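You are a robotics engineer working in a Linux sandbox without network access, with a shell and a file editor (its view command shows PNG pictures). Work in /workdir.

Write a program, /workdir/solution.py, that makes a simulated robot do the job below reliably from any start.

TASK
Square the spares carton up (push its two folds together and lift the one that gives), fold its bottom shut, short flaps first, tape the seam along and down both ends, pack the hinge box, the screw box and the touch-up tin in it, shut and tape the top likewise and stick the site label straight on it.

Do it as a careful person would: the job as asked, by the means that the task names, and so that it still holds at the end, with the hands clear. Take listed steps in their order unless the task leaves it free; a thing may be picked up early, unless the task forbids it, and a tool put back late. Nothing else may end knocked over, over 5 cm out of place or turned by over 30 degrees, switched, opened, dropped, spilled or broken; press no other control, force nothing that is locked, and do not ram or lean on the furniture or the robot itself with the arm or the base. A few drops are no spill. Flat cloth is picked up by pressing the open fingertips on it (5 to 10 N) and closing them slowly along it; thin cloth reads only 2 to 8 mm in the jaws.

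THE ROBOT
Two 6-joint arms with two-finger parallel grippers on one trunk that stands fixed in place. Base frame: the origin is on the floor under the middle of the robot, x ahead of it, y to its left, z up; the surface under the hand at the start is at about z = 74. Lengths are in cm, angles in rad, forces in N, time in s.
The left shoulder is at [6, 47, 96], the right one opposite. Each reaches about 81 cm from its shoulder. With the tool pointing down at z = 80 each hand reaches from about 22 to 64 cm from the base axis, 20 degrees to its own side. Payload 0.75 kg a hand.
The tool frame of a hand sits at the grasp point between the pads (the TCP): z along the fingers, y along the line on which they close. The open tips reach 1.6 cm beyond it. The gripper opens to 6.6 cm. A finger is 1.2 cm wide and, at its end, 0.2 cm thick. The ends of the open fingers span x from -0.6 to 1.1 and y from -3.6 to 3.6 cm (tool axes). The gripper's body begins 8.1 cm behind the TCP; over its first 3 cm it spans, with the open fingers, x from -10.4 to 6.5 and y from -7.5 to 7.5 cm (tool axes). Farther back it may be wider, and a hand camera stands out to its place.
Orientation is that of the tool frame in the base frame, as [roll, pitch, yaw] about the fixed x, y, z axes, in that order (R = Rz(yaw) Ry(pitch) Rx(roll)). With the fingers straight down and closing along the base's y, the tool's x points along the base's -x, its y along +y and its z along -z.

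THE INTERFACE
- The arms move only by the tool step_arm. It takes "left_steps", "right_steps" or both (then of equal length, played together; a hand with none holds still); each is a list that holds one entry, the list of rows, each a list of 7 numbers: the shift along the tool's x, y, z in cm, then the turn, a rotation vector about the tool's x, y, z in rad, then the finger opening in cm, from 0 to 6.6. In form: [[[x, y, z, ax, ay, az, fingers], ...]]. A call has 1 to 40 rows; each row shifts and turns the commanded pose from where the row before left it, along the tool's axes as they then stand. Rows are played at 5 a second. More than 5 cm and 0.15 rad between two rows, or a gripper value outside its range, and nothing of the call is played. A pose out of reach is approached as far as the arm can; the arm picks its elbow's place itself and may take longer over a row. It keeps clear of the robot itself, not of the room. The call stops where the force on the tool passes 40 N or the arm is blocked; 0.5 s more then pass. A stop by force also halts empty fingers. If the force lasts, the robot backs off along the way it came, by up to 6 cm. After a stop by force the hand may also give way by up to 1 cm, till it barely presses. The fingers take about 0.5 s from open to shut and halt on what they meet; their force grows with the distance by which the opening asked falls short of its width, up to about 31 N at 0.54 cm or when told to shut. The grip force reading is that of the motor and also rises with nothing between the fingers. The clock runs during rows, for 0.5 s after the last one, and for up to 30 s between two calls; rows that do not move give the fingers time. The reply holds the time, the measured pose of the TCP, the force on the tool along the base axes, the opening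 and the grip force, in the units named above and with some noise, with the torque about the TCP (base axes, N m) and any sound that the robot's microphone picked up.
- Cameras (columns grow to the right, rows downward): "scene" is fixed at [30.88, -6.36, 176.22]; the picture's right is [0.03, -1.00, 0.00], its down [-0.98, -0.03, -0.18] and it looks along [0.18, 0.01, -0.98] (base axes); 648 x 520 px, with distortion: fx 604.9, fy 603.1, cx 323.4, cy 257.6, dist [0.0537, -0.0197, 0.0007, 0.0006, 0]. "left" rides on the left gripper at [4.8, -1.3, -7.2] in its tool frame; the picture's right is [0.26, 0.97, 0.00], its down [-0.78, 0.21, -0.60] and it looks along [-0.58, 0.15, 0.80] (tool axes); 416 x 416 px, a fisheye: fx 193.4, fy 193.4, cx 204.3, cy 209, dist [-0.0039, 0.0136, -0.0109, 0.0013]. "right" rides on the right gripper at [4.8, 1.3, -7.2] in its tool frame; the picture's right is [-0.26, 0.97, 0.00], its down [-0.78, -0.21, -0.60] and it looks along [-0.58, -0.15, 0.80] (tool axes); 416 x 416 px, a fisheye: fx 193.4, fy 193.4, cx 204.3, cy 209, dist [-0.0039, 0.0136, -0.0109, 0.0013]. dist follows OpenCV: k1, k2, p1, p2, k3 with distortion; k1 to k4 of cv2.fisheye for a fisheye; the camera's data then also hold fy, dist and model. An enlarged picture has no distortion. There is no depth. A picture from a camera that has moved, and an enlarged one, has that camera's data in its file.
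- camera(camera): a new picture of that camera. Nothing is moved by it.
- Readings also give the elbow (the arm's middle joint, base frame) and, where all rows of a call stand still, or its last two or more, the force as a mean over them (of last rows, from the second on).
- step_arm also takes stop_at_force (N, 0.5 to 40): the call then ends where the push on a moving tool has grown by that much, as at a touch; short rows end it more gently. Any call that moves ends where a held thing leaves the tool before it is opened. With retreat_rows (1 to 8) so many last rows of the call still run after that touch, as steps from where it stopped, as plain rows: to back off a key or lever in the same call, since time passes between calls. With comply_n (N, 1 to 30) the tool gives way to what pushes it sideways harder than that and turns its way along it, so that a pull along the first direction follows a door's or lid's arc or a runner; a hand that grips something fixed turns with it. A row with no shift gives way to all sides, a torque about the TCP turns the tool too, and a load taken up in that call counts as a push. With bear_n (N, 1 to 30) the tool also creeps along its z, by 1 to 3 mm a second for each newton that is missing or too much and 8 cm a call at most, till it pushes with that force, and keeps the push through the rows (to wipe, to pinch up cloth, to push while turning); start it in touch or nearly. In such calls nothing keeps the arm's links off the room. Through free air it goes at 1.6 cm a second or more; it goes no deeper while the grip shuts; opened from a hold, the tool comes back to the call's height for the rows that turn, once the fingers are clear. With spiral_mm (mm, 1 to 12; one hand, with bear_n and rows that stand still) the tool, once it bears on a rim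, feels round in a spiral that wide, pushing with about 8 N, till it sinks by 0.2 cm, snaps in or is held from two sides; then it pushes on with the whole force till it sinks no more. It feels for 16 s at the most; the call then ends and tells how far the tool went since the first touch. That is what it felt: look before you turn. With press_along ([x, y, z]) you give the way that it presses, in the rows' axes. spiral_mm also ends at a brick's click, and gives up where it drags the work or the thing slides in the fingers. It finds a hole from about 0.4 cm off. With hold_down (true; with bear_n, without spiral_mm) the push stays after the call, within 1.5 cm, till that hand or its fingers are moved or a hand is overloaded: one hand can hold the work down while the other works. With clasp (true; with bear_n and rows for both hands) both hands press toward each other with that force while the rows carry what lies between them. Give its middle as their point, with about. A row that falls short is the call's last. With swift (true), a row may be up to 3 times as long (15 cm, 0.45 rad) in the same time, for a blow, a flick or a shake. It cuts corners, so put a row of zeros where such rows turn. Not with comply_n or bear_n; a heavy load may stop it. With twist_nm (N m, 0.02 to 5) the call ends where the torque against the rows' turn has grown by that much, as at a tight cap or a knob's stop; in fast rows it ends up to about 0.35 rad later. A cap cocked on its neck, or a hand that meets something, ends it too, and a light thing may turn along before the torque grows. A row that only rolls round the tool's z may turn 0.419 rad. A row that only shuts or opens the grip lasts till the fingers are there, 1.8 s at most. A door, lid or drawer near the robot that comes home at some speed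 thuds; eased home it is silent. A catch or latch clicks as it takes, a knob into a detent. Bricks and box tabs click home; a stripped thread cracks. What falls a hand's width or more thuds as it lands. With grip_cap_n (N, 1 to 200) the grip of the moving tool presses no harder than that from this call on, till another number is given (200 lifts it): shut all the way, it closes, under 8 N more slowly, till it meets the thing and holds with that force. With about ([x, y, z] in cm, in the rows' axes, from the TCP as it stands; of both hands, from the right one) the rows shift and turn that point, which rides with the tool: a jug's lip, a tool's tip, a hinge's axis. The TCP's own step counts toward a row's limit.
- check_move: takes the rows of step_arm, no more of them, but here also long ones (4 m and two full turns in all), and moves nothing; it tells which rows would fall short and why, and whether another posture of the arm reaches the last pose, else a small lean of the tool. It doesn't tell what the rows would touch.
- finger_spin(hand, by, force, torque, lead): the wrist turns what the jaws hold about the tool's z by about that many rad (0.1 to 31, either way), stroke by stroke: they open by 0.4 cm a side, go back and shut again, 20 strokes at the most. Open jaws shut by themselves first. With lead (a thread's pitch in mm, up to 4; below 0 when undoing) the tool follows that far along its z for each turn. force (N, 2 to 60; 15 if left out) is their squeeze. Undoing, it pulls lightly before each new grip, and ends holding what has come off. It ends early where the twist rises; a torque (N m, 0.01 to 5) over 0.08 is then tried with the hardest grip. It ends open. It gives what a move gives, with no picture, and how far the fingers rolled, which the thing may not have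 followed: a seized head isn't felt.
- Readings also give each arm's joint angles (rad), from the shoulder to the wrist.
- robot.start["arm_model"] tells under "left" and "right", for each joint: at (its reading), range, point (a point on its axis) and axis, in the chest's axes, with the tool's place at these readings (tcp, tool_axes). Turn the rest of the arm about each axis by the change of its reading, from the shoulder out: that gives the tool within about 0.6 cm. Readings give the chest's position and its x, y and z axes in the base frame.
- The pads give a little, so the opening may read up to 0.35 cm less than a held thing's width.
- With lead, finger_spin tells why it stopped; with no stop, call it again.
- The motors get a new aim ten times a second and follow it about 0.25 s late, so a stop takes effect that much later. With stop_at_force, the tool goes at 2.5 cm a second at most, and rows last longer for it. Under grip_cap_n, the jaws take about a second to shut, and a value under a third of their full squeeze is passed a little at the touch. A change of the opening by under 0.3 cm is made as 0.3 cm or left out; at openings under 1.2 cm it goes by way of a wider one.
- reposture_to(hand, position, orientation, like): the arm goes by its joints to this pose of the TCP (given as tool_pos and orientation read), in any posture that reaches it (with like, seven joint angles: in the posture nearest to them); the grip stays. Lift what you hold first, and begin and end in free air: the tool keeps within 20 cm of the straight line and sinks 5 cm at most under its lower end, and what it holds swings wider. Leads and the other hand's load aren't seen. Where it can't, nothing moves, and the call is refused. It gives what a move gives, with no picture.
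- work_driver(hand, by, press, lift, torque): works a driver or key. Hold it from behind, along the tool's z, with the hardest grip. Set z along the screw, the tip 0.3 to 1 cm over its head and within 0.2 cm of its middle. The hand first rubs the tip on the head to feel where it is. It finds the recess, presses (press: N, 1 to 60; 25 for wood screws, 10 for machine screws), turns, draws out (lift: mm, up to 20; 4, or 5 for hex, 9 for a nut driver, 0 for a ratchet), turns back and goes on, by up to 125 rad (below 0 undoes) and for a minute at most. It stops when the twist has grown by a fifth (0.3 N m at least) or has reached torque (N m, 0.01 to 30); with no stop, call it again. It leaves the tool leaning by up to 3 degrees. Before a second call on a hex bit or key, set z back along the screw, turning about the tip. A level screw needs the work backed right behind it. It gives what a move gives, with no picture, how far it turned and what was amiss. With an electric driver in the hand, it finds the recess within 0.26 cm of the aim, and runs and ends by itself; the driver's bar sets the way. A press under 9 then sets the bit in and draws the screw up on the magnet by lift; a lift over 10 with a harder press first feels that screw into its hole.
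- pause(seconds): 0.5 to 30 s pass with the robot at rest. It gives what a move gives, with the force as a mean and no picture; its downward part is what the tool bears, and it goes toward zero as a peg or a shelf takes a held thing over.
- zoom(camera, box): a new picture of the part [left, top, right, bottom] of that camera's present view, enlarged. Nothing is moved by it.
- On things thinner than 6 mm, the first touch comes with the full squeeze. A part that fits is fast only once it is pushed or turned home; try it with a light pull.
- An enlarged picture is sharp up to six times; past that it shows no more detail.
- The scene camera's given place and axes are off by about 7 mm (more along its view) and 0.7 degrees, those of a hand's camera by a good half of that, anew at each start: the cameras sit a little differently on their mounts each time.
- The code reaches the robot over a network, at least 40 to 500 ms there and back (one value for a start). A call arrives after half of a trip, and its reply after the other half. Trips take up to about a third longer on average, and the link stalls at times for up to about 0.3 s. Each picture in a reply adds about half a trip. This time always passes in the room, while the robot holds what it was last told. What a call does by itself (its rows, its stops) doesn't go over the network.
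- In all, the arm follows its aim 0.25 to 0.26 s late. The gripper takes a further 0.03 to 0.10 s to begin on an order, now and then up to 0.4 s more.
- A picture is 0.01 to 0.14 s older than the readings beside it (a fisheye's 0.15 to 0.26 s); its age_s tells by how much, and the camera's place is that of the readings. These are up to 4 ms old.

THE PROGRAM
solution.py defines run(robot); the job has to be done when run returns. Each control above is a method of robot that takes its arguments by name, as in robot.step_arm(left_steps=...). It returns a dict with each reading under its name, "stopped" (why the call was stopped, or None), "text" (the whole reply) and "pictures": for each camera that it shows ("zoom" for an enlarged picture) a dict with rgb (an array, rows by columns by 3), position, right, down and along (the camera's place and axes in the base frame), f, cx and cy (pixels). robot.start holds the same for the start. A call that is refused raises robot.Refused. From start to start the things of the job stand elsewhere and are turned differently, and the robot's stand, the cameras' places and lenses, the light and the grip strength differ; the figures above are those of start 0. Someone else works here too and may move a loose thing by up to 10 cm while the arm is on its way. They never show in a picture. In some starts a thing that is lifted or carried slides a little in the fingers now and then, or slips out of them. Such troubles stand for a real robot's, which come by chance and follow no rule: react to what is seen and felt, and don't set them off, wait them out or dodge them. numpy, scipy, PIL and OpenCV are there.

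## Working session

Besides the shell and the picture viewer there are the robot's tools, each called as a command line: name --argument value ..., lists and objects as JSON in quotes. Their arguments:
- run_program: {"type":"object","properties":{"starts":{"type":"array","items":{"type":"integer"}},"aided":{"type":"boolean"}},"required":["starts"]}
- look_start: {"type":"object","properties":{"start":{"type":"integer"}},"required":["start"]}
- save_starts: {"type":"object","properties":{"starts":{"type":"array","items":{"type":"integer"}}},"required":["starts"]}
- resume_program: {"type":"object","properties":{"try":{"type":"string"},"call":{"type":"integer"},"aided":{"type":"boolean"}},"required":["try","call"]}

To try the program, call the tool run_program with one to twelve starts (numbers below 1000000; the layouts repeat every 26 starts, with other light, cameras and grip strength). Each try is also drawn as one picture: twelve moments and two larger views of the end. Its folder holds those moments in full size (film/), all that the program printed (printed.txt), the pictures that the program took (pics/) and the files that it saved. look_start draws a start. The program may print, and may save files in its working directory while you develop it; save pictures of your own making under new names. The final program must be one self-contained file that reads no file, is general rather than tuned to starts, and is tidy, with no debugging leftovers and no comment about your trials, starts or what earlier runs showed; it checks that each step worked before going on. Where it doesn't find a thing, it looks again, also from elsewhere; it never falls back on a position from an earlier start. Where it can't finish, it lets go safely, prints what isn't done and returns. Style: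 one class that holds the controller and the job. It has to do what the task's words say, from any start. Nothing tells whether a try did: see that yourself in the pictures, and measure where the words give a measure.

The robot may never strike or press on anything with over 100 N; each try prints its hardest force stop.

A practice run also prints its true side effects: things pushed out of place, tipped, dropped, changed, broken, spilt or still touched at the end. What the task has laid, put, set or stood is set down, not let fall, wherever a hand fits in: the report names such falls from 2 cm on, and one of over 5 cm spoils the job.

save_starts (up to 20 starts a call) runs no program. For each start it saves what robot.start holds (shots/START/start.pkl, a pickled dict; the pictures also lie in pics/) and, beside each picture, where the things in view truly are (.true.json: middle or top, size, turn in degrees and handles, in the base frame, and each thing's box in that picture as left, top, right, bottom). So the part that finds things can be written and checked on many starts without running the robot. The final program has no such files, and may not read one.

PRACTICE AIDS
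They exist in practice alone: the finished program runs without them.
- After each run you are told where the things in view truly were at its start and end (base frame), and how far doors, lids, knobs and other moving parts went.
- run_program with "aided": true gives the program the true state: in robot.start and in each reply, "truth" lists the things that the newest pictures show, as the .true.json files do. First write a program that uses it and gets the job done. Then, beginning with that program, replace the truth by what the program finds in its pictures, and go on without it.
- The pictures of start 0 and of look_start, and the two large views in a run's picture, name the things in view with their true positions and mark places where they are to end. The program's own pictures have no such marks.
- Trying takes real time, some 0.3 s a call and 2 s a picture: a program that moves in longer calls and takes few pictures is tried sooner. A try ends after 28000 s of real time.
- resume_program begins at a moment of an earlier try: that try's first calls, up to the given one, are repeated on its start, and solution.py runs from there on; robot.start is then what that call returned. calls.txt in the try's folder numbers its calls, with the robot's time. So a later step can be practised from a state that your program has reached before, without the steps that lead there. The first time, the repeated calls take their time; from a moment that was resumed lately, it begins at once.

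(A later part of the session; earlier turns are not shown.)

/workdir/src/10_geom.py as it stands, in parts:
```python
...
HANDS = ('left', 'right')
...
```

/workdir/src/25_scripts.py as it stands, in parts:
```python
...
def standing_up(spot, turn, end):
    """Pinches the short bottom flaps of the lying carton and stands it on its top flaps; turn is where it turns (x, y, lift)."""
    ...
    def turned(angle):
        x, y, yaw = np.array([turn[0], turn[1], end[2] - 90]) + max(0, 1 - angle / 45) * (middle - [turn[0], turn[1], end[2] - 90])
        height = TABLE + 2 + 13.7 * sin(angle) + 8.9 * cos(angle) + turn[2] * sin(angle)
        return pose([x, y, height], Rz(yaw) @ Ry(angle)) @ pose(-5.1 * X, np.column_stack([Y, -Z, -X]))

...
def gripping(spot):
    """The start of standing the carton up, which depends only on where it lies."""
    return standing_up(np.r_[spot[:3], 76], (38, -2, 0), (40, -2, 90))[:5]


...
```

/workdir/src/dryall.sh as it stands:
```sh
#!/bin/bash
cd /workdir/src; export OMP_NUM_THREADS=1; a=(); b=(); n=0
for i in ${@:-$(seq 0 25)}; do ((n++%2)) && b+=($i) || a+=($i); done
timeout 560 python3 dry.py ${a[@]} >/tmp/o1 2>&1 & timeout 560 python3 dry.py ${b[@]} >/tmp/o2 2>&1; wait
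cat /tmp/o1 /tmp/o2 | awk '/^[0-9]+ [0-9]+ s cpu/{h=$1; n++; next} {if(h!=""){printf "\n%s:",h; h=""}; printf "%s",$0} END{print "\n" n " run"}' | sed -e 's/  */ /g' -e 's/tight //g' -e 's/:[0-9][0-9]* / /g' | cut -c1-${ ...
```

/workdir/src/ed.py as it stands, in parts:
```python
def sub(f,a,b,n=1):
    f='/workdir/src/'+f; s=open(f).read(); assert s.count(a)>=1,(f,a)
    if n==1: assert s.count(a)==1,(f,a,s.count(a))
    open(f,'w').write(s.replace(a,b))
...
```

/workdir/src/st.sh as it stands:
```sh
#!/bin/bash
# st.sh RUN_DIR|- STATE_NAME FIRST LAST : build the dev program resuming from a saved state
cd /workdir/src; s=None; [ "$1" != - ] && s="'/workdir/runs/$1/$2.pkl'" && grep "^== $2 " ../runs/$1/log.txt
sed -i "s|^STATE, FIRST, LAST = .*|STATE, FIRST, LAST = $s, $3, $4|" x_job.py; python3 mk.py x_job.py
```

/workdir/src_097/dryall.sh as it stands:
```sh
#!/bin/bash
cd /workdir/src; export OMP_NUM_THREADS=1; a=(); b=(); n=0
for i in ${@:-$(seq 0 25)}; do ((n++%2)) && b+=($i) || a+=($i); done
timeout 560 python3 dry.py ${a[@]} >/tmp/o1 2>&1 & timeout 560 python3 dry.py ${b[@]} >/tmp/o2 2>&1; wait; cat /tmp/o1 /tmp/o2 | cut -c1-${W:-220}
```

```bash
cd /workdir/src; cat 50_seeing.py 55_finding.py
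```

```text
    # ------------------------------------------------------------ looking

    def view(self, camera, picture):
        """A picture with what is needed to measure in it."""
        if camera not in self.grey:
            self.grey[camera] = table_grey(picture)
        arms = [self.balls(h, self.joints(h), self.width(h)) for h in HANDS if h != camera]
        if camera in HANDS:
            arms.append(carried(self.tool(camera), finger_balls(self.width(camera)) * [1, 1, 1, 1.35]))
        view = {'camera': camera, 'picture': picture, 'image': balanced(picture, self.grey[camera]),
                'arms': np.vstack(arms), 'mount': camera_pose(picture)}
        if camera in HANDS:
            view.update(motors=self.motors(camera), mount=inv(self.reading(camera)) @ view['mount'])
        return view

    def look(self, camera):
        return self.view(camera, self.call('camera', camera=camera)['pictures'][camera])

    def looks(self, name):
        """Views by the scene camera and by each empty hand that is near the thing."""
        near = [h for h in HANDS if self.load[h] is NO_LOAD and norm(self.aim(h)[:2, 3] - self.spots[name][:2]) < 42]
        self.latest = [self.look(camera) for camera in (*near, 'scene')]
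        return self.latest

    def eye(self, view, error=None):
        """Where the camera of a view truly was."""
        camera = view['camera']
        error = self.errors[camera] if error is None else error
        T = view['mount'] @ offset(error[-6:])
        return footing(camera, error) @ fk(camera, view['motors'] + error[:6]) @ T if camera in HANDS else T

    def overhead(self, views, points, names):
        """The maps of the named colours at these points, blended from all views, and the weight that each view has at each point."""
        sums, weights = dict.fromkeys(names, 0), []
        for view in views:
            eye = self.eye(view)
            maps, way = colours(view, project(view['picture'], eye, points)), eye[:3, 3] - points
            weight = maps['known'] * ramp(way[..., 2] / norm(way), 0.55, 0.9) * (way @ eye[:3, 2] < 0)
            weights.append(np.float32(weight * ~hidden(eye[:3, 3], points, view['arms']) * np.minimum(view['picture']['f'] / norm(way), 10)))
            for c in names:
                sums[c] = sums[c] + (maps[c].T * weights[-1].T).T
        return {c: np.float32(sums[c].T / (sum(weights).T + 0.05)).T for c in names}, np.array(weights)

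    def table_edge(self, views, points, contrast):
        """The first row of these points on the table's plane at which the table ends in a straight line, or the view does."""
        maps, weights = self.overhead(views, points, ['rgb'])
        balls = np.insert(points.reshape(-1, 3), 3, 2.5, axis=1)
        bare = np.min([gaps(balls, self.obstacles[name]) for name in ('carton', 'label', 'gun', *GOODS)], axis=0) > 0
        usable = (weights.sum(axis=0) > 1) & bare.reshape(points.shape[:2])
        change = np.ma.masked_array(maps['rgb'][4:] - maps['rgb'][:-4], np.dstack([~(usable[4:] & usable[:-4])] * 3))
        strength = norm(np.ma.median(change, axis=1).filled(1))
        return points[3 + np.argmax(np.r_[strength, 1] > contrast), 0]

    def seam(self, view, rim):
        """The dark line between the long flaps: how plain it is, how far it lies off the rim's middle and how far it is turned."""
        best, across = (0, 0, 0), np.arange(-50, 51) * 0.06
        maps, weights = self.overhead([view], app(rim, grid(np.arange(-44, 45) / 4, across, 0)), ['rgb', 'card'])
        light = maps['rgb'].mean(axis=2) + 0.05
        beside, card = (np.minimum(np.roll(a, 7, 1), np.roll(a, -7, 1)) for a in (light, maps['card'] * (weights[0] > 0.3)))
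        groove = np.clip(1 - light / beside, 0, 0.5) * card
        for turn in np.arange(-7, 7.1, 0.25):
            line = sum(np.roll(row, -round((i - 44) / 4 * sin(turn) / 0.06)) for i, row in enumerate(groove)) / 4
            best = max(best, (line.max() - np.median(line), across[line.argmax()], turn))
        return best

    def match(self, views, name, spot, reach, turns):
        """The best match of a thing within reach (cm) of a spot and at these turns from it: its score, up to 1, and its spot."""
        parts = shape(name, spot)
        height = max(p[1][2, 3] for p in parts)
        radius = max(norm(p[1][:2, 3] - spot[:2]) + norm(p[2]) for p in parts) + 2
        step = max(0.3, radius / 50)
        inner, outer = (np.arange(-int(r / step), int(r / step) + 1) * step for r in (radius, radius + reach))
        maps, weights = self.overhead(views, grid(spot[0] + outer, spot[1] + outer, height), {p[0] for p in parts} - {'any'})
        unseen = np.float32(0.35 * ramp(weights.sum(axis=0), 0.5, 0))
        origin = np.average([self.eye(view)[:3, 3] for view in views], axis=0, weights=weights.sum(axis=(1, 2)) + 1e-9)
        best = (-1, spot)
        for turn in turns:
            turned = np.r_[spot[:2], spot[2] + turn, spot[3:]]
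            seen, score = cast(origin, grid(spot[0] + inner, spot[1] + inner, height), shape(name, turned)), 0
            for colour, values in maps.items():
                inside = seen == colour
                around = (cv2.blur(np.float32(inside), (9, 9)) > 0.1) & ~inside & (seen != 'any')
                template = np.float32(inside / max(1, inside.sum()) - around / max(1, around.sum()))
                score = score + cv2.matchTemplate(values + unseen, template, cv2.TM_CCORR) / len(maps)
            where = np.array(np.unravel_index(score.argmax(), score.shape))
            if score.max() > best[0]:
                best = (float(score.max()), np.r_[turned[:2] + (where - (len(score) - 1) / 2) * step, turned[2:]])
        return best

    def fit(self, views, spots, reaches, calibrate=False):
        """Moves the things (and the cameras' and joints' errors) till their outlines lie on those in the views.

        Gives the spots, and for each thing the share of its outline that the better views show there.
        """
        state = {name: np.array(spot, float) for name, spot in spots.items()}
        prior = {name: (spot.copy(), spread(spot)) for name, spot in state.items()}
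        for camera in {view['camera'] for view in views} if calibrate else ():
            state[camera] = self.errors[camera].copy()
            prior[camera] = (0, ERROR_SPREAD[camera in HANDS])
        ends = np.cumsum([0] + [len(x) for x in state.values()])
        columns = {key: slice(a, b) for key, a, b in zip(state, ends, ends[1:])}
        for reach in reaches:
            bodies = {name: [shape(name, state[name] + d) for d in nudges(prior[name][1])] for name in spots}
            slopes, misses, noise, shares = [], [], [], {name: [0.0] for name in spots}
            for view in views:
                camera, picture = view['camera'], view['picture']
                eyes = [self.eye(view, state[camera] + d) for d in nudges(prior[camera][1])] if calibrate else [self.eye(view)]
                for name, body in bodies.items():
                    index, local, found, normal, count = outline(view, eyes[0], body[0], reach)
                    if len(index) < 4:
                        continue
                    points = [placed_points(parts, index, local) for parts in body]
                    slope = np.zeros((len(index), ends[-1]))
                    for key, pairs in ((name, [(eyes[0], p) for p in points]), (camera, [(e, points[0]) for e in eyes])):
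                        miss = np.column_stack([((project(picture, *pair) - found) * normal).sum(axis=1) for pair in pairs])
                        if key in columns:
                            slope[:, columns[key]] = (miss[:, 1:] - miss[:, :1]) / NUDGE
                    pixel = norm(points[0] - eyes[0][:3, 3]) / picture['f']
                    slopes.append(slope), misses.append(miss[:, 0]), noise.append(np.hypot(0.4, max(0.06, reach / 5) / pixel))
                    shares[name].append((np.abs(miss[:, 0]) < np.hypot(0.8, 0.2 / pixel)).sum() / max(count, 20))
            if not slopes:
                return spots, dict.fromkeys(spots, 0.0)
            noise = np.concatenate(noise)
            slope, miss = np.vstack(slopes) / noise[:, None], np.concatenate(misses) / noise
            drift, step = np.concatenate([(state[key] - prior[key][0]) / prior[key][1] for key in state]), np.zeros(ends[-1])
            for _ in range(8):
                weighted = slope.T / (1 + (miss + slope @ step) ** 2) / 6
                step = -np.linalg.solve(weighted @ slope + np.eye(ends[-1]), weighted @ miss + drift)
            for key in state:
                state[key] += step[columns[key]] * prior[key][1]
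        for camera in state.keys() - spots.keys():
            if camera in HANDS:
                self.q[camera] = self.q[camera] + (state[camera] - self.errors[camera])[:6]
            self.errors[camera] = state[camera]
        return {name: state[name] for name in spots}, {name: sorted(found)[-1 - len(found) // 5] for name, found in shares.items()}

    # ------------------------------------------------------------ finding the things

    def note(self, name, spot):
        self.spots[name] = np.array(spot, float)
        self.obstacles['carton' if name in CARTON else name] = bulk(name, spot)
        if name in CARTON:
            self.state = name

    def seek(self, name, spot, views, reach=12, search=False):
        """Looks for a thing at a spot, then within reach (cm) of there; gives how well it fits, and where."""
        def fitted(guess):
            spots, shares = self.fit(views, {name: guess}, (2, 1.2, 0.7, 0.4, 0.3))
            return shares[name], spots[name]
        result = (0, None) if search else fitted(spot)
        if result[0] > 0.8:
            return result
        return max(result, fitted(self.match(views, name, spot, reach, TURNS.get(name, range(-24, 25, 6)))[1]), key=lambda pair: pair[0])

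    def find(self, name, views, reach=12, search=False):
        share, spot = self.seek(name, self.spots[name], views, reach, search)
        found = share > (0.4 if self.errors['scene'].any() else 0.2)
        if found:
            self.note(name, spot)
        return found

    def identify(self):
        """Finds the carton, and with that in which of its possible states it is."""
        views, guesses = self.looks(self.state), [(state, self.spots[state]) for state in self.possible or [self.state]]
        guesses += [(state, np.r_[spot[:3], corner]) for state, spot in guesses if state == 'lying' for corner in (20, 45)]
        share, spot, state = max(((*self.seek(*guess, views), guess[0]) for guess in guesses), key=lambda fit: fit[0])
        if self.possible == tuple(RIM):
            shut = self.shows('lit card', app(placed(spot, RIM['inverted']), [(x, y, 0) for x in range(-9, 10) for y in (-5, 0, 5)])) > 0.85
            state = 'inverted' if shut else 'upright'
            share, spot = self.seek(state, np.r_[spot[:3], self.spots[state][3:]], views)
        if share > 0.5:
            self.note(state, spot)
        else:
            self.locate(state)
        self.possible = ()
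        return state

    def withdraw(self, *hands):
        for hand in hands or HANDS:
            if np.abs(self.q[hand] - self.rest[hand]).max() > 0.1:
                self.travel(hand, self.rest[hand], speed=25)

    def resting(self, hand, camera):
        """A posture to wait in, in which the arm hides little of the bench from a camera at this place."""
        bench = grid(np.arange(26, 60, 2), np.arange(-34, 20, 2), TABLE + 8)
        postures = [REST + [turn, lean, -lean, 0, 0, 0] for lean in (0, -0.3) for turn in (0, -0.4, -0.8, 0.3)]
        return min(postures, key=lambda q: hidden(camera, bench, self.balls(hand, q) + [0, 0, 0, 1.5]).mean() + 0.03 * norm(q - REST))

    def above(self, hand, place):
        """The pose from which a hand's camera looks down on a place, past its fingers."""
        way = (place - shoulder(hand)) * [1, 1, 0]
        wrist = shoulder(hand) + np.clip(norm(way) - 4, 24, 45) * unit(way) + 33 * Z
        return back(pose(wrist, axes(place - wrist, -way)), -HAND)

    def locate(self, name, guess=None, reach=12):
        """Finds a thing from where the hands are or, failing that, with a hand's camera over it."""
        if guess is not None:
            self.note(name, guess)
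        if not self.find(name, self.looks(name), reach):
            hand = 'left' if self.spots[name][1] > -5 and not self.push['left'].any() or self.load['right']['weight'] else 'right'
            self.withdraw(hand)
            scene = self.look('scene')
            self.travel(hand, self.above(hand, placed(self.spots[name])[:3, 3]))
            if not self.find(name, [scene, self.look(hand)], 2 * reach):
                raise RuntimeError(f'the {name} {"carton " * (name in CARTON)}is not to be seen')
        return self.spots[name]

    def shows(self, colour, points):
        """The share of this colour at those of the points that the latest views can see; 0.5 if they see none."""
        maps, weights = self.overhead(self.latest, np.array([points]), [colour])
        return np.average(maps[colour], weights=weights.sum(axis=0)) if weights.max() > 1 else 0.5

    def confirm(self, colour, points, complaint):
        if self.shows(colour, points) < 0.35:
            raise RuntimeError(complaint)

    def approach(self, name, script, camera=None):
        """Plays a script's first, free steps, following the thing if it has been moved meanwhile; gives the script as it then stands.

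        If a hand's camera is named, the hand closes in by one more step, and the script is aimed by that camera alone.
        """
        for _ in range(4):
            before, steps = self.spots[name], script()
            hands = [hand for step in steps[:2] for hand in HANDS if step.get('free') and hand in step]
            self.play(steps, 0, len(hands) + bool(camera))
            if self.find(name, [self.look(camera)] if camera else self.looks(name)) and change(self.spots[name], before) < 1.5:
                self.note(name, self.spots[name] if camera else before)
                return script()
            self.withdraw(*hands)
            if change(self.locate(name, before), before) < 1:
                self.play(script(), 0, len(hands))
                return script()
        raise RuntimeError('the work does not keep still')

    def sights(self, hand, target):
        """Postures, as unlike as can be, from which a hand's camera sees the target."""
        found, random = [], np.random.default_rng(0)
        heading, other = math.degrees(math.atan2(*(target - shoulder(hand))[1::-1])), self.balls(OTHER[hand], self.q[OTHER[hand]])
        for _ in range(600):
            wrist = shoulder(hand) + Rz(heading + random.uniform(-35, 35)) @ [random.uniform(28, 56), 0, random.uniform(4, 30)]
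            R = axes(target - wrist, -Rz(heading)[:, 0]) @ Rz(random.uniform(-100, 100)) @ Ry(random.uniform(-5, 30)) @ Rx(random.uniform(-25, 25))
            q, spare = ik(hand, pose(wrist + HAND * R[:, 2], R))
            if spare > 2 and self.room(hand, q) > 0.3 and q[4] > 0.4:
                balls = self.balls(hand, q)
                if min(gap(balls, obstacle) for obstacle in self.obstacles.values()) > 3 and gap_between(balls, other) > 5:
                    found.append(q)
        chosen = [self.q[hand]]
        for _ in range(9):
            chosen.append(max(found, key=lambda q: norm((q - np.array(chosen)) * [2, 2, 2, 1, 1.5, 0.7]).min()))
        for i in range(1, 9):
            chosen[i:] = sorted(chosen[i:], key=lambda q: np.abs(q - chosen[i - 1]).max())
        return chosen[1:]

    def survey(self):
        """Looks at the bench from many sides, to find all things and how far the joints and cameras are off."""
        self.obstacles['unknown'] = block(pose([60, 0, 78]), [200, 200, 12]) + block(pose([80, -15, 90]), [40, 80, 26])
        self.spots = {name: np.array(middle, float) for name, (middle, _) in SEARCH.items()}
        camera = np.array(self.robot.start['pictures']['scene']['position'])
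        self.obstacles['camera'] = block(pose(camera), [8, 8, 8])
        self.rest = {hand: self.resting(hand, camera) for hand in HANDS}
        self.withdraw()
        views = [self.look('scene')]
        if not self.find('flat', views, SEARCH['flat'][1], True):
            self.locate('flat')
        first = self.spots['flat']
        for hand in HANDS:
            for q in self.sights(hand, app(placed(first), [0, -8.5, 1])):
                self.travel(hand, q, speed=25)
                views.append(self.look(hand))
            for x, y in ((42, 22), (50, 32)) if hand == 'left' else ((48, -52),):
                self.travel(hand, pose([x, y, 100], DOWN @ Ry(10)), speed=25)
                views.append(self.look(hand))
            self.withdraw(hand)
        if norm((self.locate('flat') - first) * [1, 1, 0.3]) > 1.2:
            raise RuntimeError('the carton was moved during the survey')
        spots, shares = self.fit(views, {'flat': first}, (5, 4, 3, 2, 1.2, 0.7, 0.4), calibrate=True)
        if shares['flat'] < 0.3:
            raise RuntimeError('the views do not agree')
        self.note('flat', spots['flat'])
        for name in ('label', 'gun', *GOODS):
            if not self.find(name, views, SEARCH[name][1], True):
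                self.locate(name, reach=SEARCH[name][1])
        things = {name: self.spots[name] for name in ('flat', 'label', 'gun', *GOODS)}
        for name, spot in self.fit(views, things, (0.7, 0.4, 0.3), calibrate=True)[0].items():
            self.note(name, spot)
        self.note('leaflet', self.match(views, 'leaflet', self.spots['leaflet'], SEARCH['leaflet'][1], TURNS['leaflet'])[1])
        front = self.table_edge(views, grid(np.arange(39, 19, -0.25), np.arange(-60, 30, 0.5), TABLE), 0.09)[0]
        left = self.table_edge(views, grid(np.arange(front + 2, 72, 0.5), np.arange(24, 50, 0.25), TABLE).swapaxes(0, 1), 0.2)[1]
        self.edges = (front, left)
        del self.obstacles['unknown']
```

```bash
cd /workdir/src; cat dev_overlay.py; cd ..; cat sum.sh c.sh
```

```text
# ================================================================ development overlay
import os, pickle, sys, time
np.set_printoptions(precision=2, suppress=True, linewidth=220)


def log(*a):
    with open('log.txt', 'a') as f:
        print(*a, file=f)


class Dev(Packer):
    TRACE = ()
    share = []

    def __init__(self, robot, state=None):
        self.calls, self.things, self.stage = 0, {}, ''
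        if state:
            self.robot = robot
            self.__dict__.update(pickle.load(open(state, 'rb'))); self.errors['known'] = np.zeros(6); self.heard = []
            self.load = {h: NO_LOAD if not len(l['balls']) else l if l['weight'] else LABEL_LOAD for h, l in self.load.items()}
            self.__dict__.setdefault('planned', {}); self.__dict__.setdefault('rest', dict.fromkeys(HANDS, REST)); self.obstacles.update(STAND)
            self.latest = []; self.__dict__.setdefault('random', np.random.default_rng(0)); self.__dict__.setdefault('possible', ()); self.__dict__.setdefault('in_hand', None); self.__dict__.setdefault('state', [n for n in CARTON if n in self.spots][-1])
        else:
            super().__init__(robot)
            self.truths(robot.start)
        self.number = -1

    def save(self, name):
        d = {k: v for k, v in self.__dict__.items() if k not in ('robot', 'script', 'latest')}
        d['now'] = {k: v for k, v in self.now.items() if k != 'pictures'}
        pickle.dump(d, open(name + '.pkl', 'wb'))
        log(f'== {name} call {self.calls} t {self.now["time"]:.0f}')

    def truths(self, r):
        for t in r.get('truth', []):
            self.things[t['name'].replace('spares carton ', '')] = dict(t, call=self.calls)

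    def where(self):
        f, out = sys._getframe(2), []
        while f:
            if f.f_code.co_name not in ('call', 'move', 'travel', 'grip', 'relax', 'where', 'run', 'look', 'looks', '<listcomp>', 'wrapped', 'play', 'approach', 'withdraw', '<module>', '<lambda>') and 'solution' in f.f_code.co_filename:
                out.append(f'{f.f_code.co_name}:{f.f_lineno}')
            f = f.f_back
        return out[0] if out else ''

    def call(self, name, **k):
        self.calls += 1
        r = super().call(name, **k)
        self.truths(r)
        if name in ('camera', 'zoom'):
            for cam, p in r['pictures'].items():
                os.makedirs('dump', exist_ok=True)
                pickle.dump(dict(pic=p, src=k['camera'], now={a: v for a, v in self.now.items() if a != 'pictures'}, things=self.things, errors=self.errors,
                                 grey=self.grey, spots=self.spots, where=self.where(), calls=self.calls), open(f'dump/{self.calls:04d}_{k["camera"]}.pkl', 'wb'))
        else:
            extra = [l for l in r['text'].split('\n') if l and not l.startswith(('left_', 'right_', 'time', 'chest', 'left joints', 'right joints', 'stops so far'))]
            if extra:
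                log('  NOTE', self.calls, ' | '.join(extra)[:230])
        return r

    def play(self, script, first=0, last=None):
        w = self.why(script)
        if w and w != self.__dict__.get('script'): log('  tight', self.where(), w)
        self.script = w
        super().play(script, first, last)

    def report(self, e):
        import traceback
        log('TROUBLE', e, [(t.name, t.lineno) for t in traceback.extract_tb(e.__traceback__) if t.name not in ('attempt', 'move', 'play')])
        self.call('camera', camera='scene'); self.angles()
        self.mishaps = self.__dict__.get('mishaps', []) + [(self.number, str(e)[:30])]
        if self.mishaps.count(self.mishaps[-1]) > 2: log('FAILED repeatedly'); raise KeyboardInterrupt

    def confirm(self, colour, points, complaint):
        maps, weights = self.overhead(self.latest, np.array([points]), [colour])
        log('  confirm', colour, ''.join('-' if w < .3 else str(min(9, int(m * 10))) for m, w in zip(maps[colour][0], weights.sum(axis=0)[0])))
        super().confirm(colour, points, complaint)

    def seam(self, view, rim):
        r = super().seam(view, rim); log('  seam', view['camera'], np.round(r, 2)); return r

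    def label_error(self, name, place, views):
        self.share = []
        try: e = super().label_error(name, place, views)
        finally: log('  label shares', np.round([s[name] for s in self.share], 2))
        t, c = self.things.get('site label'), self.things.get('inside')
        log('  label', name, e.round(1), 'true yaw', t and c and round(wrap(t['yaw'] + 90 - c['yaw'], 180), 1))
        return e

    def attempt(self, step, check, hands=HANDS, tries=5):
        name = '_'.join([step.func.__name__, step.args[0].split()[0]]) if hasattr(step, 'func') else step.__name__
        if hands != HANDS:
            self.save(f'{self.number}t')
            return super().attempt(step, check, hands, tries)
        self.number += 1
        if self.number < FIRST: return
        if self.number >= LAST: raise KeyboardInterrupt
        import resource; log(f'#### {self.number} {name} t={self.now["time"]:.0f} cpu={time.process_time():.0f} mem={resource.getrusage(resource.RUSAGE_SELF).ru_maxrss // 1024}')
        try: super().attempt(step, check, hands, tries)
        except Exception as e:
            self.report(e); log('FAILED', name); raise
        self.angles(); self.save(str(self.number + 1))
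        if name == 'plan': log(self.edges, self.stations)
        if name == 'put_gun_back' and PEEK: self.peek(self.state)

    def why(b, script, lim=0.6):
        out = {}
        def put(k, v):
            if v < lim: out[k] = min(out.get(k, 9), round(float(v), 1))
        post, _, _ = b.trace(script)
        for h in HANDS:
            q = None; jaw = b.jaw[h]; load = b.load[h]
            for n, st in enumerate(script):
                jaw = st.get('jaws', {}).get(h, jaw); ps = st.get(h, [])
                for T in [ps] if isinstance(ps, np.ndarray) else ps:
                    load = st.get('load', load); T = inv(footing(h, b.errors[h])) @ T
                    if st.get('free') or q is None:
                        q = post[n] if st.get('free') else b.q[h]; sg = np.sign(q[4])
                    q, r = ik_near(h, T, q); put(f'{h[0]}{n}reach', r + .3); put(f'{h[0]}{n}strength', strength(h, q, load['weight'])); m = q - b.errors[h][:6]; d = np.minimum(m - LIMITS[:, 0], LIMITS[:, 1] - m)
                    put(f'{h[0]}{n}j{d.argmin()+1}', 25 * d.min()); put(f'{h[0]}{n}sing', 4.3 * min(sg * q[4], sg * m[4]))
                    B = b.balls(h, q, jaw, load)
                    for o in FIXED:
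                        if o in b.obstacles and not (o == 'gun' and any('load' in s and s['load']['weight'] > 3 for s in script)) and not (o == 'label' and any(s.get('load') is LABEL_LOAD for s in script)): g = gaps(B, b.obstacles[o]); put(f'{h[0]}{n}{o}#{g.argmin()}', g.min() + lim)
        for n, st in enumerate(script):
            if 'passes' in st:
                for o in (*FIXED, *GOODS):
                    if o in b.obstacles: put(f'c{n}{o}', gap(np.column_stack([st['passes'], 0 * st['passes'][:, 0]]), b.obstacles[o]) + lim)
            if 'rests' in st: put(f'rest{n}', st['rests'][:, 0].min() - b.edges[0] + 3.5 + lim)
        return ' '.join(f'{k}={v if k[-1] in "hg" or k[-2] == "j" else round(v - lim, 1)}' for k, v in out.items())

    def move(self, left=None, right=None, **k):
        try:
            super().move(left, right, **k)
        finally:
            out = [f'[{self.calls}] {self.where()}']
            for h, g in zip(HANDS, (left, right)):
                if g is not None or h in (k.get('jaws') or {}) or h in (k.get('push') or {}):
                    M = self.tool(h)
                    out.append(f"{h[0].upper()} p{M[:3, 3].round(1)} e{(M[:3, 3] - self.aim(h)[:3, 3]).round(1)} F{np.round(self.now[h + '_force'])} w{self.width(h)}")
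            if self.load['right']['weight'] > 3 and right is not None:
                st = 'upright' if 'upright' in self.spots else 'inverted'; K = inv(placed(self.spots[st], RIM[st]))
                G = K @ self.tool('right') @ inv(self.grip_on_gun)
                out.append(f"roller {app(G, ROLLER).round(1)} aim {app(K @ self.aim('right') @ inv(self.grip_on_gun), ROLLER).round(1)} s{math.degrees(math.atan2(-G[2, 0], -G[0, 0])):.0f}")
            log(*out)
            with open('fric.txt', 'a') as f:
                for h, g in zip(HANDS, (left, right)):
                    if g is not None:
                        m = self.motors(h); print(h[0], self.where().split(':')[0], self.calls, round(norm(self.push[h]), 1), self.load[h]['weight'], k.get('speed', 18), *m.round(3), *self.trail[h].round(2), *(1000 * (m - ik_near(h, self.sent[h], m)[0])).round(1), file=f)
        if self.where().split(':')[0] in self.TRACE:
            self.snap()

    def true_spot(self, name):
        T = self.things
        if name in RIM and 'inside' in T:
            t = T['inside']; f = 'bottom' if name == 'inverted' else 'top'
            return np.array([*t['top'][:2], self.spots[name][2] + wrap(t['yaw'] - self.spots[name][2], 180), T['left wall']['now']]
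                            + [T.get(f'{w} {f} flap', {}).get('now', np.nan) for w in ('left', 'right', 'front', 'back')])
        k, dy = {'flat': ('spares carton', 90), 'lying': ('spares carton', 90), 'hinge box': ('hinge box', 0), 'screw box': ('screw box', 90), 'tin': ('touch-up tin', 0),
                 'gun': ('red tape gun', 0), 'label': ('site label', 90)}.get(name, (None, 0))
        if k in T:
            return np.array([*T[k]['centre'][:2], wrap(T[k]['yaw'] + dy)] + ([T['left wall']['now']] if name == 'lying' else []), float)

    def fit(self, views, spots, reaches, calibrate=False):
        r = super().fit(views, spots, reaches, calibrate)
        if not isinstance(self.share, list): self.share = []
        self.share.append(r[1])
        return r

    def find(self, name, views, *a, **k):
        self.share = []
        ok = super().find(name, views, *a, **k); t = self.true_spot(name)
        log(f'  find {name} {"" if ok else "FAILED"} share {np.round([s[name] for s in self.share], 2)} {self.spots[name].round(1)} true {None if t is None else t.round(1)}')
        return ok

    def identify(self):
        self.share = []
        state = super().identify(); t = self.true_spot(state)
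        log('  identify', state, [(k, round(v, 2)) for s in self.share for k, v in s.items()], self.spots[state].round(1), 'true', None if t is None else t.round(1))
        return state

    def stage_(self, name, *a):
        log(f'#### {name} {a} t={self.now["time"]:.0f} cpu={time.process_time():.0f}')
        getattr(self, name)(*a)
        self.angles(); self.save('_'.join([name, *[x.split()[0] for x in a if isinstance(x, str)]]))

    def snap(self, size=56):
        p = self.robot.start['pictures']['scene'] if 'scene0' not in self.__dict__ else self.scene0
        t = self.things['inside']['top']
        d = np.array([t[0], t[1], 86]) - p['position']; z = d @ p['along']
        u, v, r = p['cx'] + p['f'] * (d @ p['right']) / z, p['cy'] + p['f'] * (d @ p['down']) / z, size / 2 * p['f'] / z
        self.call('zoom', camera='scene', box=[int(b) for b in (max(0, u - r * 1.24), max(0, v - r), min(647, u + r * 1.24), min(519, v + r))])
        self.angles()

    def angles(self):
        ab = lambda n: ''.join(w[0] for w in n.split())
        new = {n: t for n, t in self.things.items() if t['call'] == self.calls}
        s = ' '.join(f"{ab(n)}={t['now']:.0f}" for n, t in sorted(new.items(), key=lambda x: x[0].split()[::-1]) if 'now' in t)
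        for n, t in new.items():
            if n in ('spares carton', 'inside'):
                s += f" | {n[:6]} {t.get('centre', t.get('top'))} y{t.get('yaw')} t{t.get('tilt')}"
        log('       T', s)


    def check_grip(self):
        self.share = []
        super().check_grip(); G = inv(self.grip_on_gun @ inv(gun_grip()))
        log('  slip', np.round([s['slip'] for s in self.share], 2), 'roller', app(G, ROLLER) - ROLLER, 'swing', round(math.degrees(math.atan2(G[0, 2], G[0, 0])), 1))
        if 'red tape gun' in self.things: self.gun_truth()

    def gun_truth(self):
        g = self.things['red tape gun']; G = inv(self.tool('right') @ inv(self.grip_on_gun))
        a, h = app(G, np.add(g['centre'], [.45, .45, 0])), app(G, np.add(g['handles'][0], [.45, .45, 0]))
        log(f"  gun in hand (age {self.calls - g['call']}): centre {(a - [0, 0, 2.9]).round(1)} handle {(h - [-9.3, -1.7, 2.9]).round(1)} pivot {math.degrees(math.atan2((h - a)[2], (a - h)[0])):.1f}")

    def true_roller(self):
        self.call('camera', camera='scene'); g = self.things['red tape gun']; t = self.true_spot(self.state)
        c, h = np.array(g['centre']), np.array(g['handles'][0]); x = unit(c - h); z = (self.tool('right') @ inv(self.grip_on_gun))[:3, 2]
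        R = axes(z - x * (z @ x), x) @ Rz(-math.degrees(math.atan2(1.7, 9.3))); G = inv(placed(t, RIM[self.state])) @ pose(c, R)
        log(f"     TRUE roller {app(G, ROLLER - [0, 0, 2.9]).round(1)} s{math.degrees(math.atan2(-G[2, 0], -G[0, 0])):.0f} carton {t[:4]} age {self.calls - g['call']}")

    def peek(self, state):
        K = placed(self.spots[state], RIM[state])
        for hand, T in (('left', pose(app(K, [23, -3, 6]), Rz(-35) @ DOWN)), ('right', pose(app(K, [-23, 3, 5]), Ry(-35) @ Rz(150) @ DOWN))):
            try: self.travel(hand, T, 6.6); self.look(hand); self.withdraw(hand)
            except RuntimeError as e: log('peek', e)
#!/bin/bash
# sum.sh RUN [pattern] : troubles per start
for d in /workdir/runs/$1_start*; do echo "=== $(basename $d) $(grep -c . $d/log.txt) lines, $(grep '^####' $d/log.txt | tail -1)"
awk '/^####/{st=$2" "$3} /TROUBLE|FAILED/{print NR": ["st"] "$0}' $d/log.txt | sed -e "s/(the readings are from after the stop); the commanded pose is now the measured one//" -e "s/a move ended early: //" -e "s/the force on the tool passed its limit at//" -e "s/[()']//g" -e "s/TROUBLE//" | cut -c1-${W:-190} | head -${N:-8}; done
#!/bin/bash
# c.sh RUN_START FROM,TO [width]: compact log
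sed -n $2p /workdir/runs/${1/_/_start}/log.txt | sed -e 's/  */ /g' -e 's/\[ /[/g' -e 's/\.\([] ]\)/\1/g' -e 's/ \]/]/g' -e 's/:[0-9]* / /' | cut -c1-${3:-170}; echo
```

```bash
cd /workdir/src; cat ed.py; cat > /tmp/e.py <<'EOF'
from ed import *
sub('25_scripts.py', '''    """The start of standing the carton up, which depends only on where it lies."""
    return standing_up(np.r_[spot[:3], 76], (38, -2, 0), (40, -2, 90))[:5]
''', '''    """What the hands have to do to stand the carton up from this spot, wherever it is to be turned."""
    steps = standing_up(np.r_[spot[:3], 76], (37, spot[1] / 2, 0), (38, spot[1] / 2, 90))
    return [*steps[:5], {hand: steps[5][hand][:4] for hand in HANDS}]
''')
EOF
PYTHONPATH=. python3 /tmp/e.py; ./st.sh - - 0 99; ./dryall.sh 19 23 11 12; for i in 19 23 11 12; do grep -A1 "square'" /tmp/dry/$i/log.txt | head -1 | sed 's/array//g; s/  */ /g'; done
```

```text
def sub(f,a,b,n=1):
    f='/workdir/src/'+f; s=open(f).read(); assert s.count(a)>=1,(f,a)
    if n==1: assert s.count(a)==1,(f,a,s.count(a))
    open(f,'w').write(s.replace(a,b))
def swap(f,start,end,new):
    """replace from the text start up to (not including) the text end"""
    f='/workdir/src/'+f; s=open(f).read(); i=s.index(start); j=s.index(end,i+1) if end else len(s); open(f,'w').write(s[:i]+new+s[j:])

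11: tape r26plate#24=-0.5
4 run
(20.7, np.float64(40.0)) {('shut', 'inverted'): ([ 42.83, -5.2 , 139.94]), ('shut', 'upright'): ([ 40.86, -13.82, 144.94]), 'square': ([ 44.17, -13.46, 10.93, 9.89]), ('crease', 'inverted'): ([35.72, -1.64, 85.52, 30.01, -5.85, 2.33]), 'flip': ([ 36.34, -10.48, 178.97]), ('crease', 'upright'): ([36.03, -2.22, 95.15])}
(25.7, np.float64(29.25)) {('shut', 'inverted'): ([ 37.94, -11.71, 152.06]), ('shut', 'upright'): ([ 43.73, -10.86, 144.66]), 'square': ([ 43.38, -19.36, 1.85, 5.76]), ('crease', 'inverted'): ([40.33, -4.49, 93.01, 31.9 , -7.74, 5.4 ]), 'flip': ([ 37.64, -11.8 , 176.55]), ('crease', 'upright'): ([37.92, -3.66, 83.31])}
(25.7, np.float64(42.5)) {('shut', 'inverted'): ([ 38.07, -11.81, 151.87]), ('shut', 'upright'): ([ 38.35, -11.75, 144.7 ]), 'square': ([ 44.32, -16.87, 0.3 , 4.91]), ('crease', 'inverted'): ([39. , -2. , 89.73, 37.95, -1.95, 0.96]), 'flip': ([ 40., -10., 175.]), ('crease', 'upright'): ([39.87, -1.82, 89.89])}
(35.7, np.float64(40.0)) {('shut', 'inverted'): ([ 42.68, -8.11, 141.66]), ('shut', 'upright'): ([ 44.07, -9.83, 143.89]), 'square': ([ 43.5 , -10.38, 3.25, -1.19]), ('crease', 'inverted'): ([39. , -2. , 90.13, 37.7 , -2.16, 1.09]), 'flip': ([ 41.97, -10. , 175.78]), ('crease', 'upright'): ([39.87, -1.82, 89.89])}
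```

```bash
cd /workdir/src; time ./dryall.sh
```

```text
11: tape r26plate#24=-0.5
26 run
real	4m31.573s
user	8m8.231s
sys	0m3.248s
```

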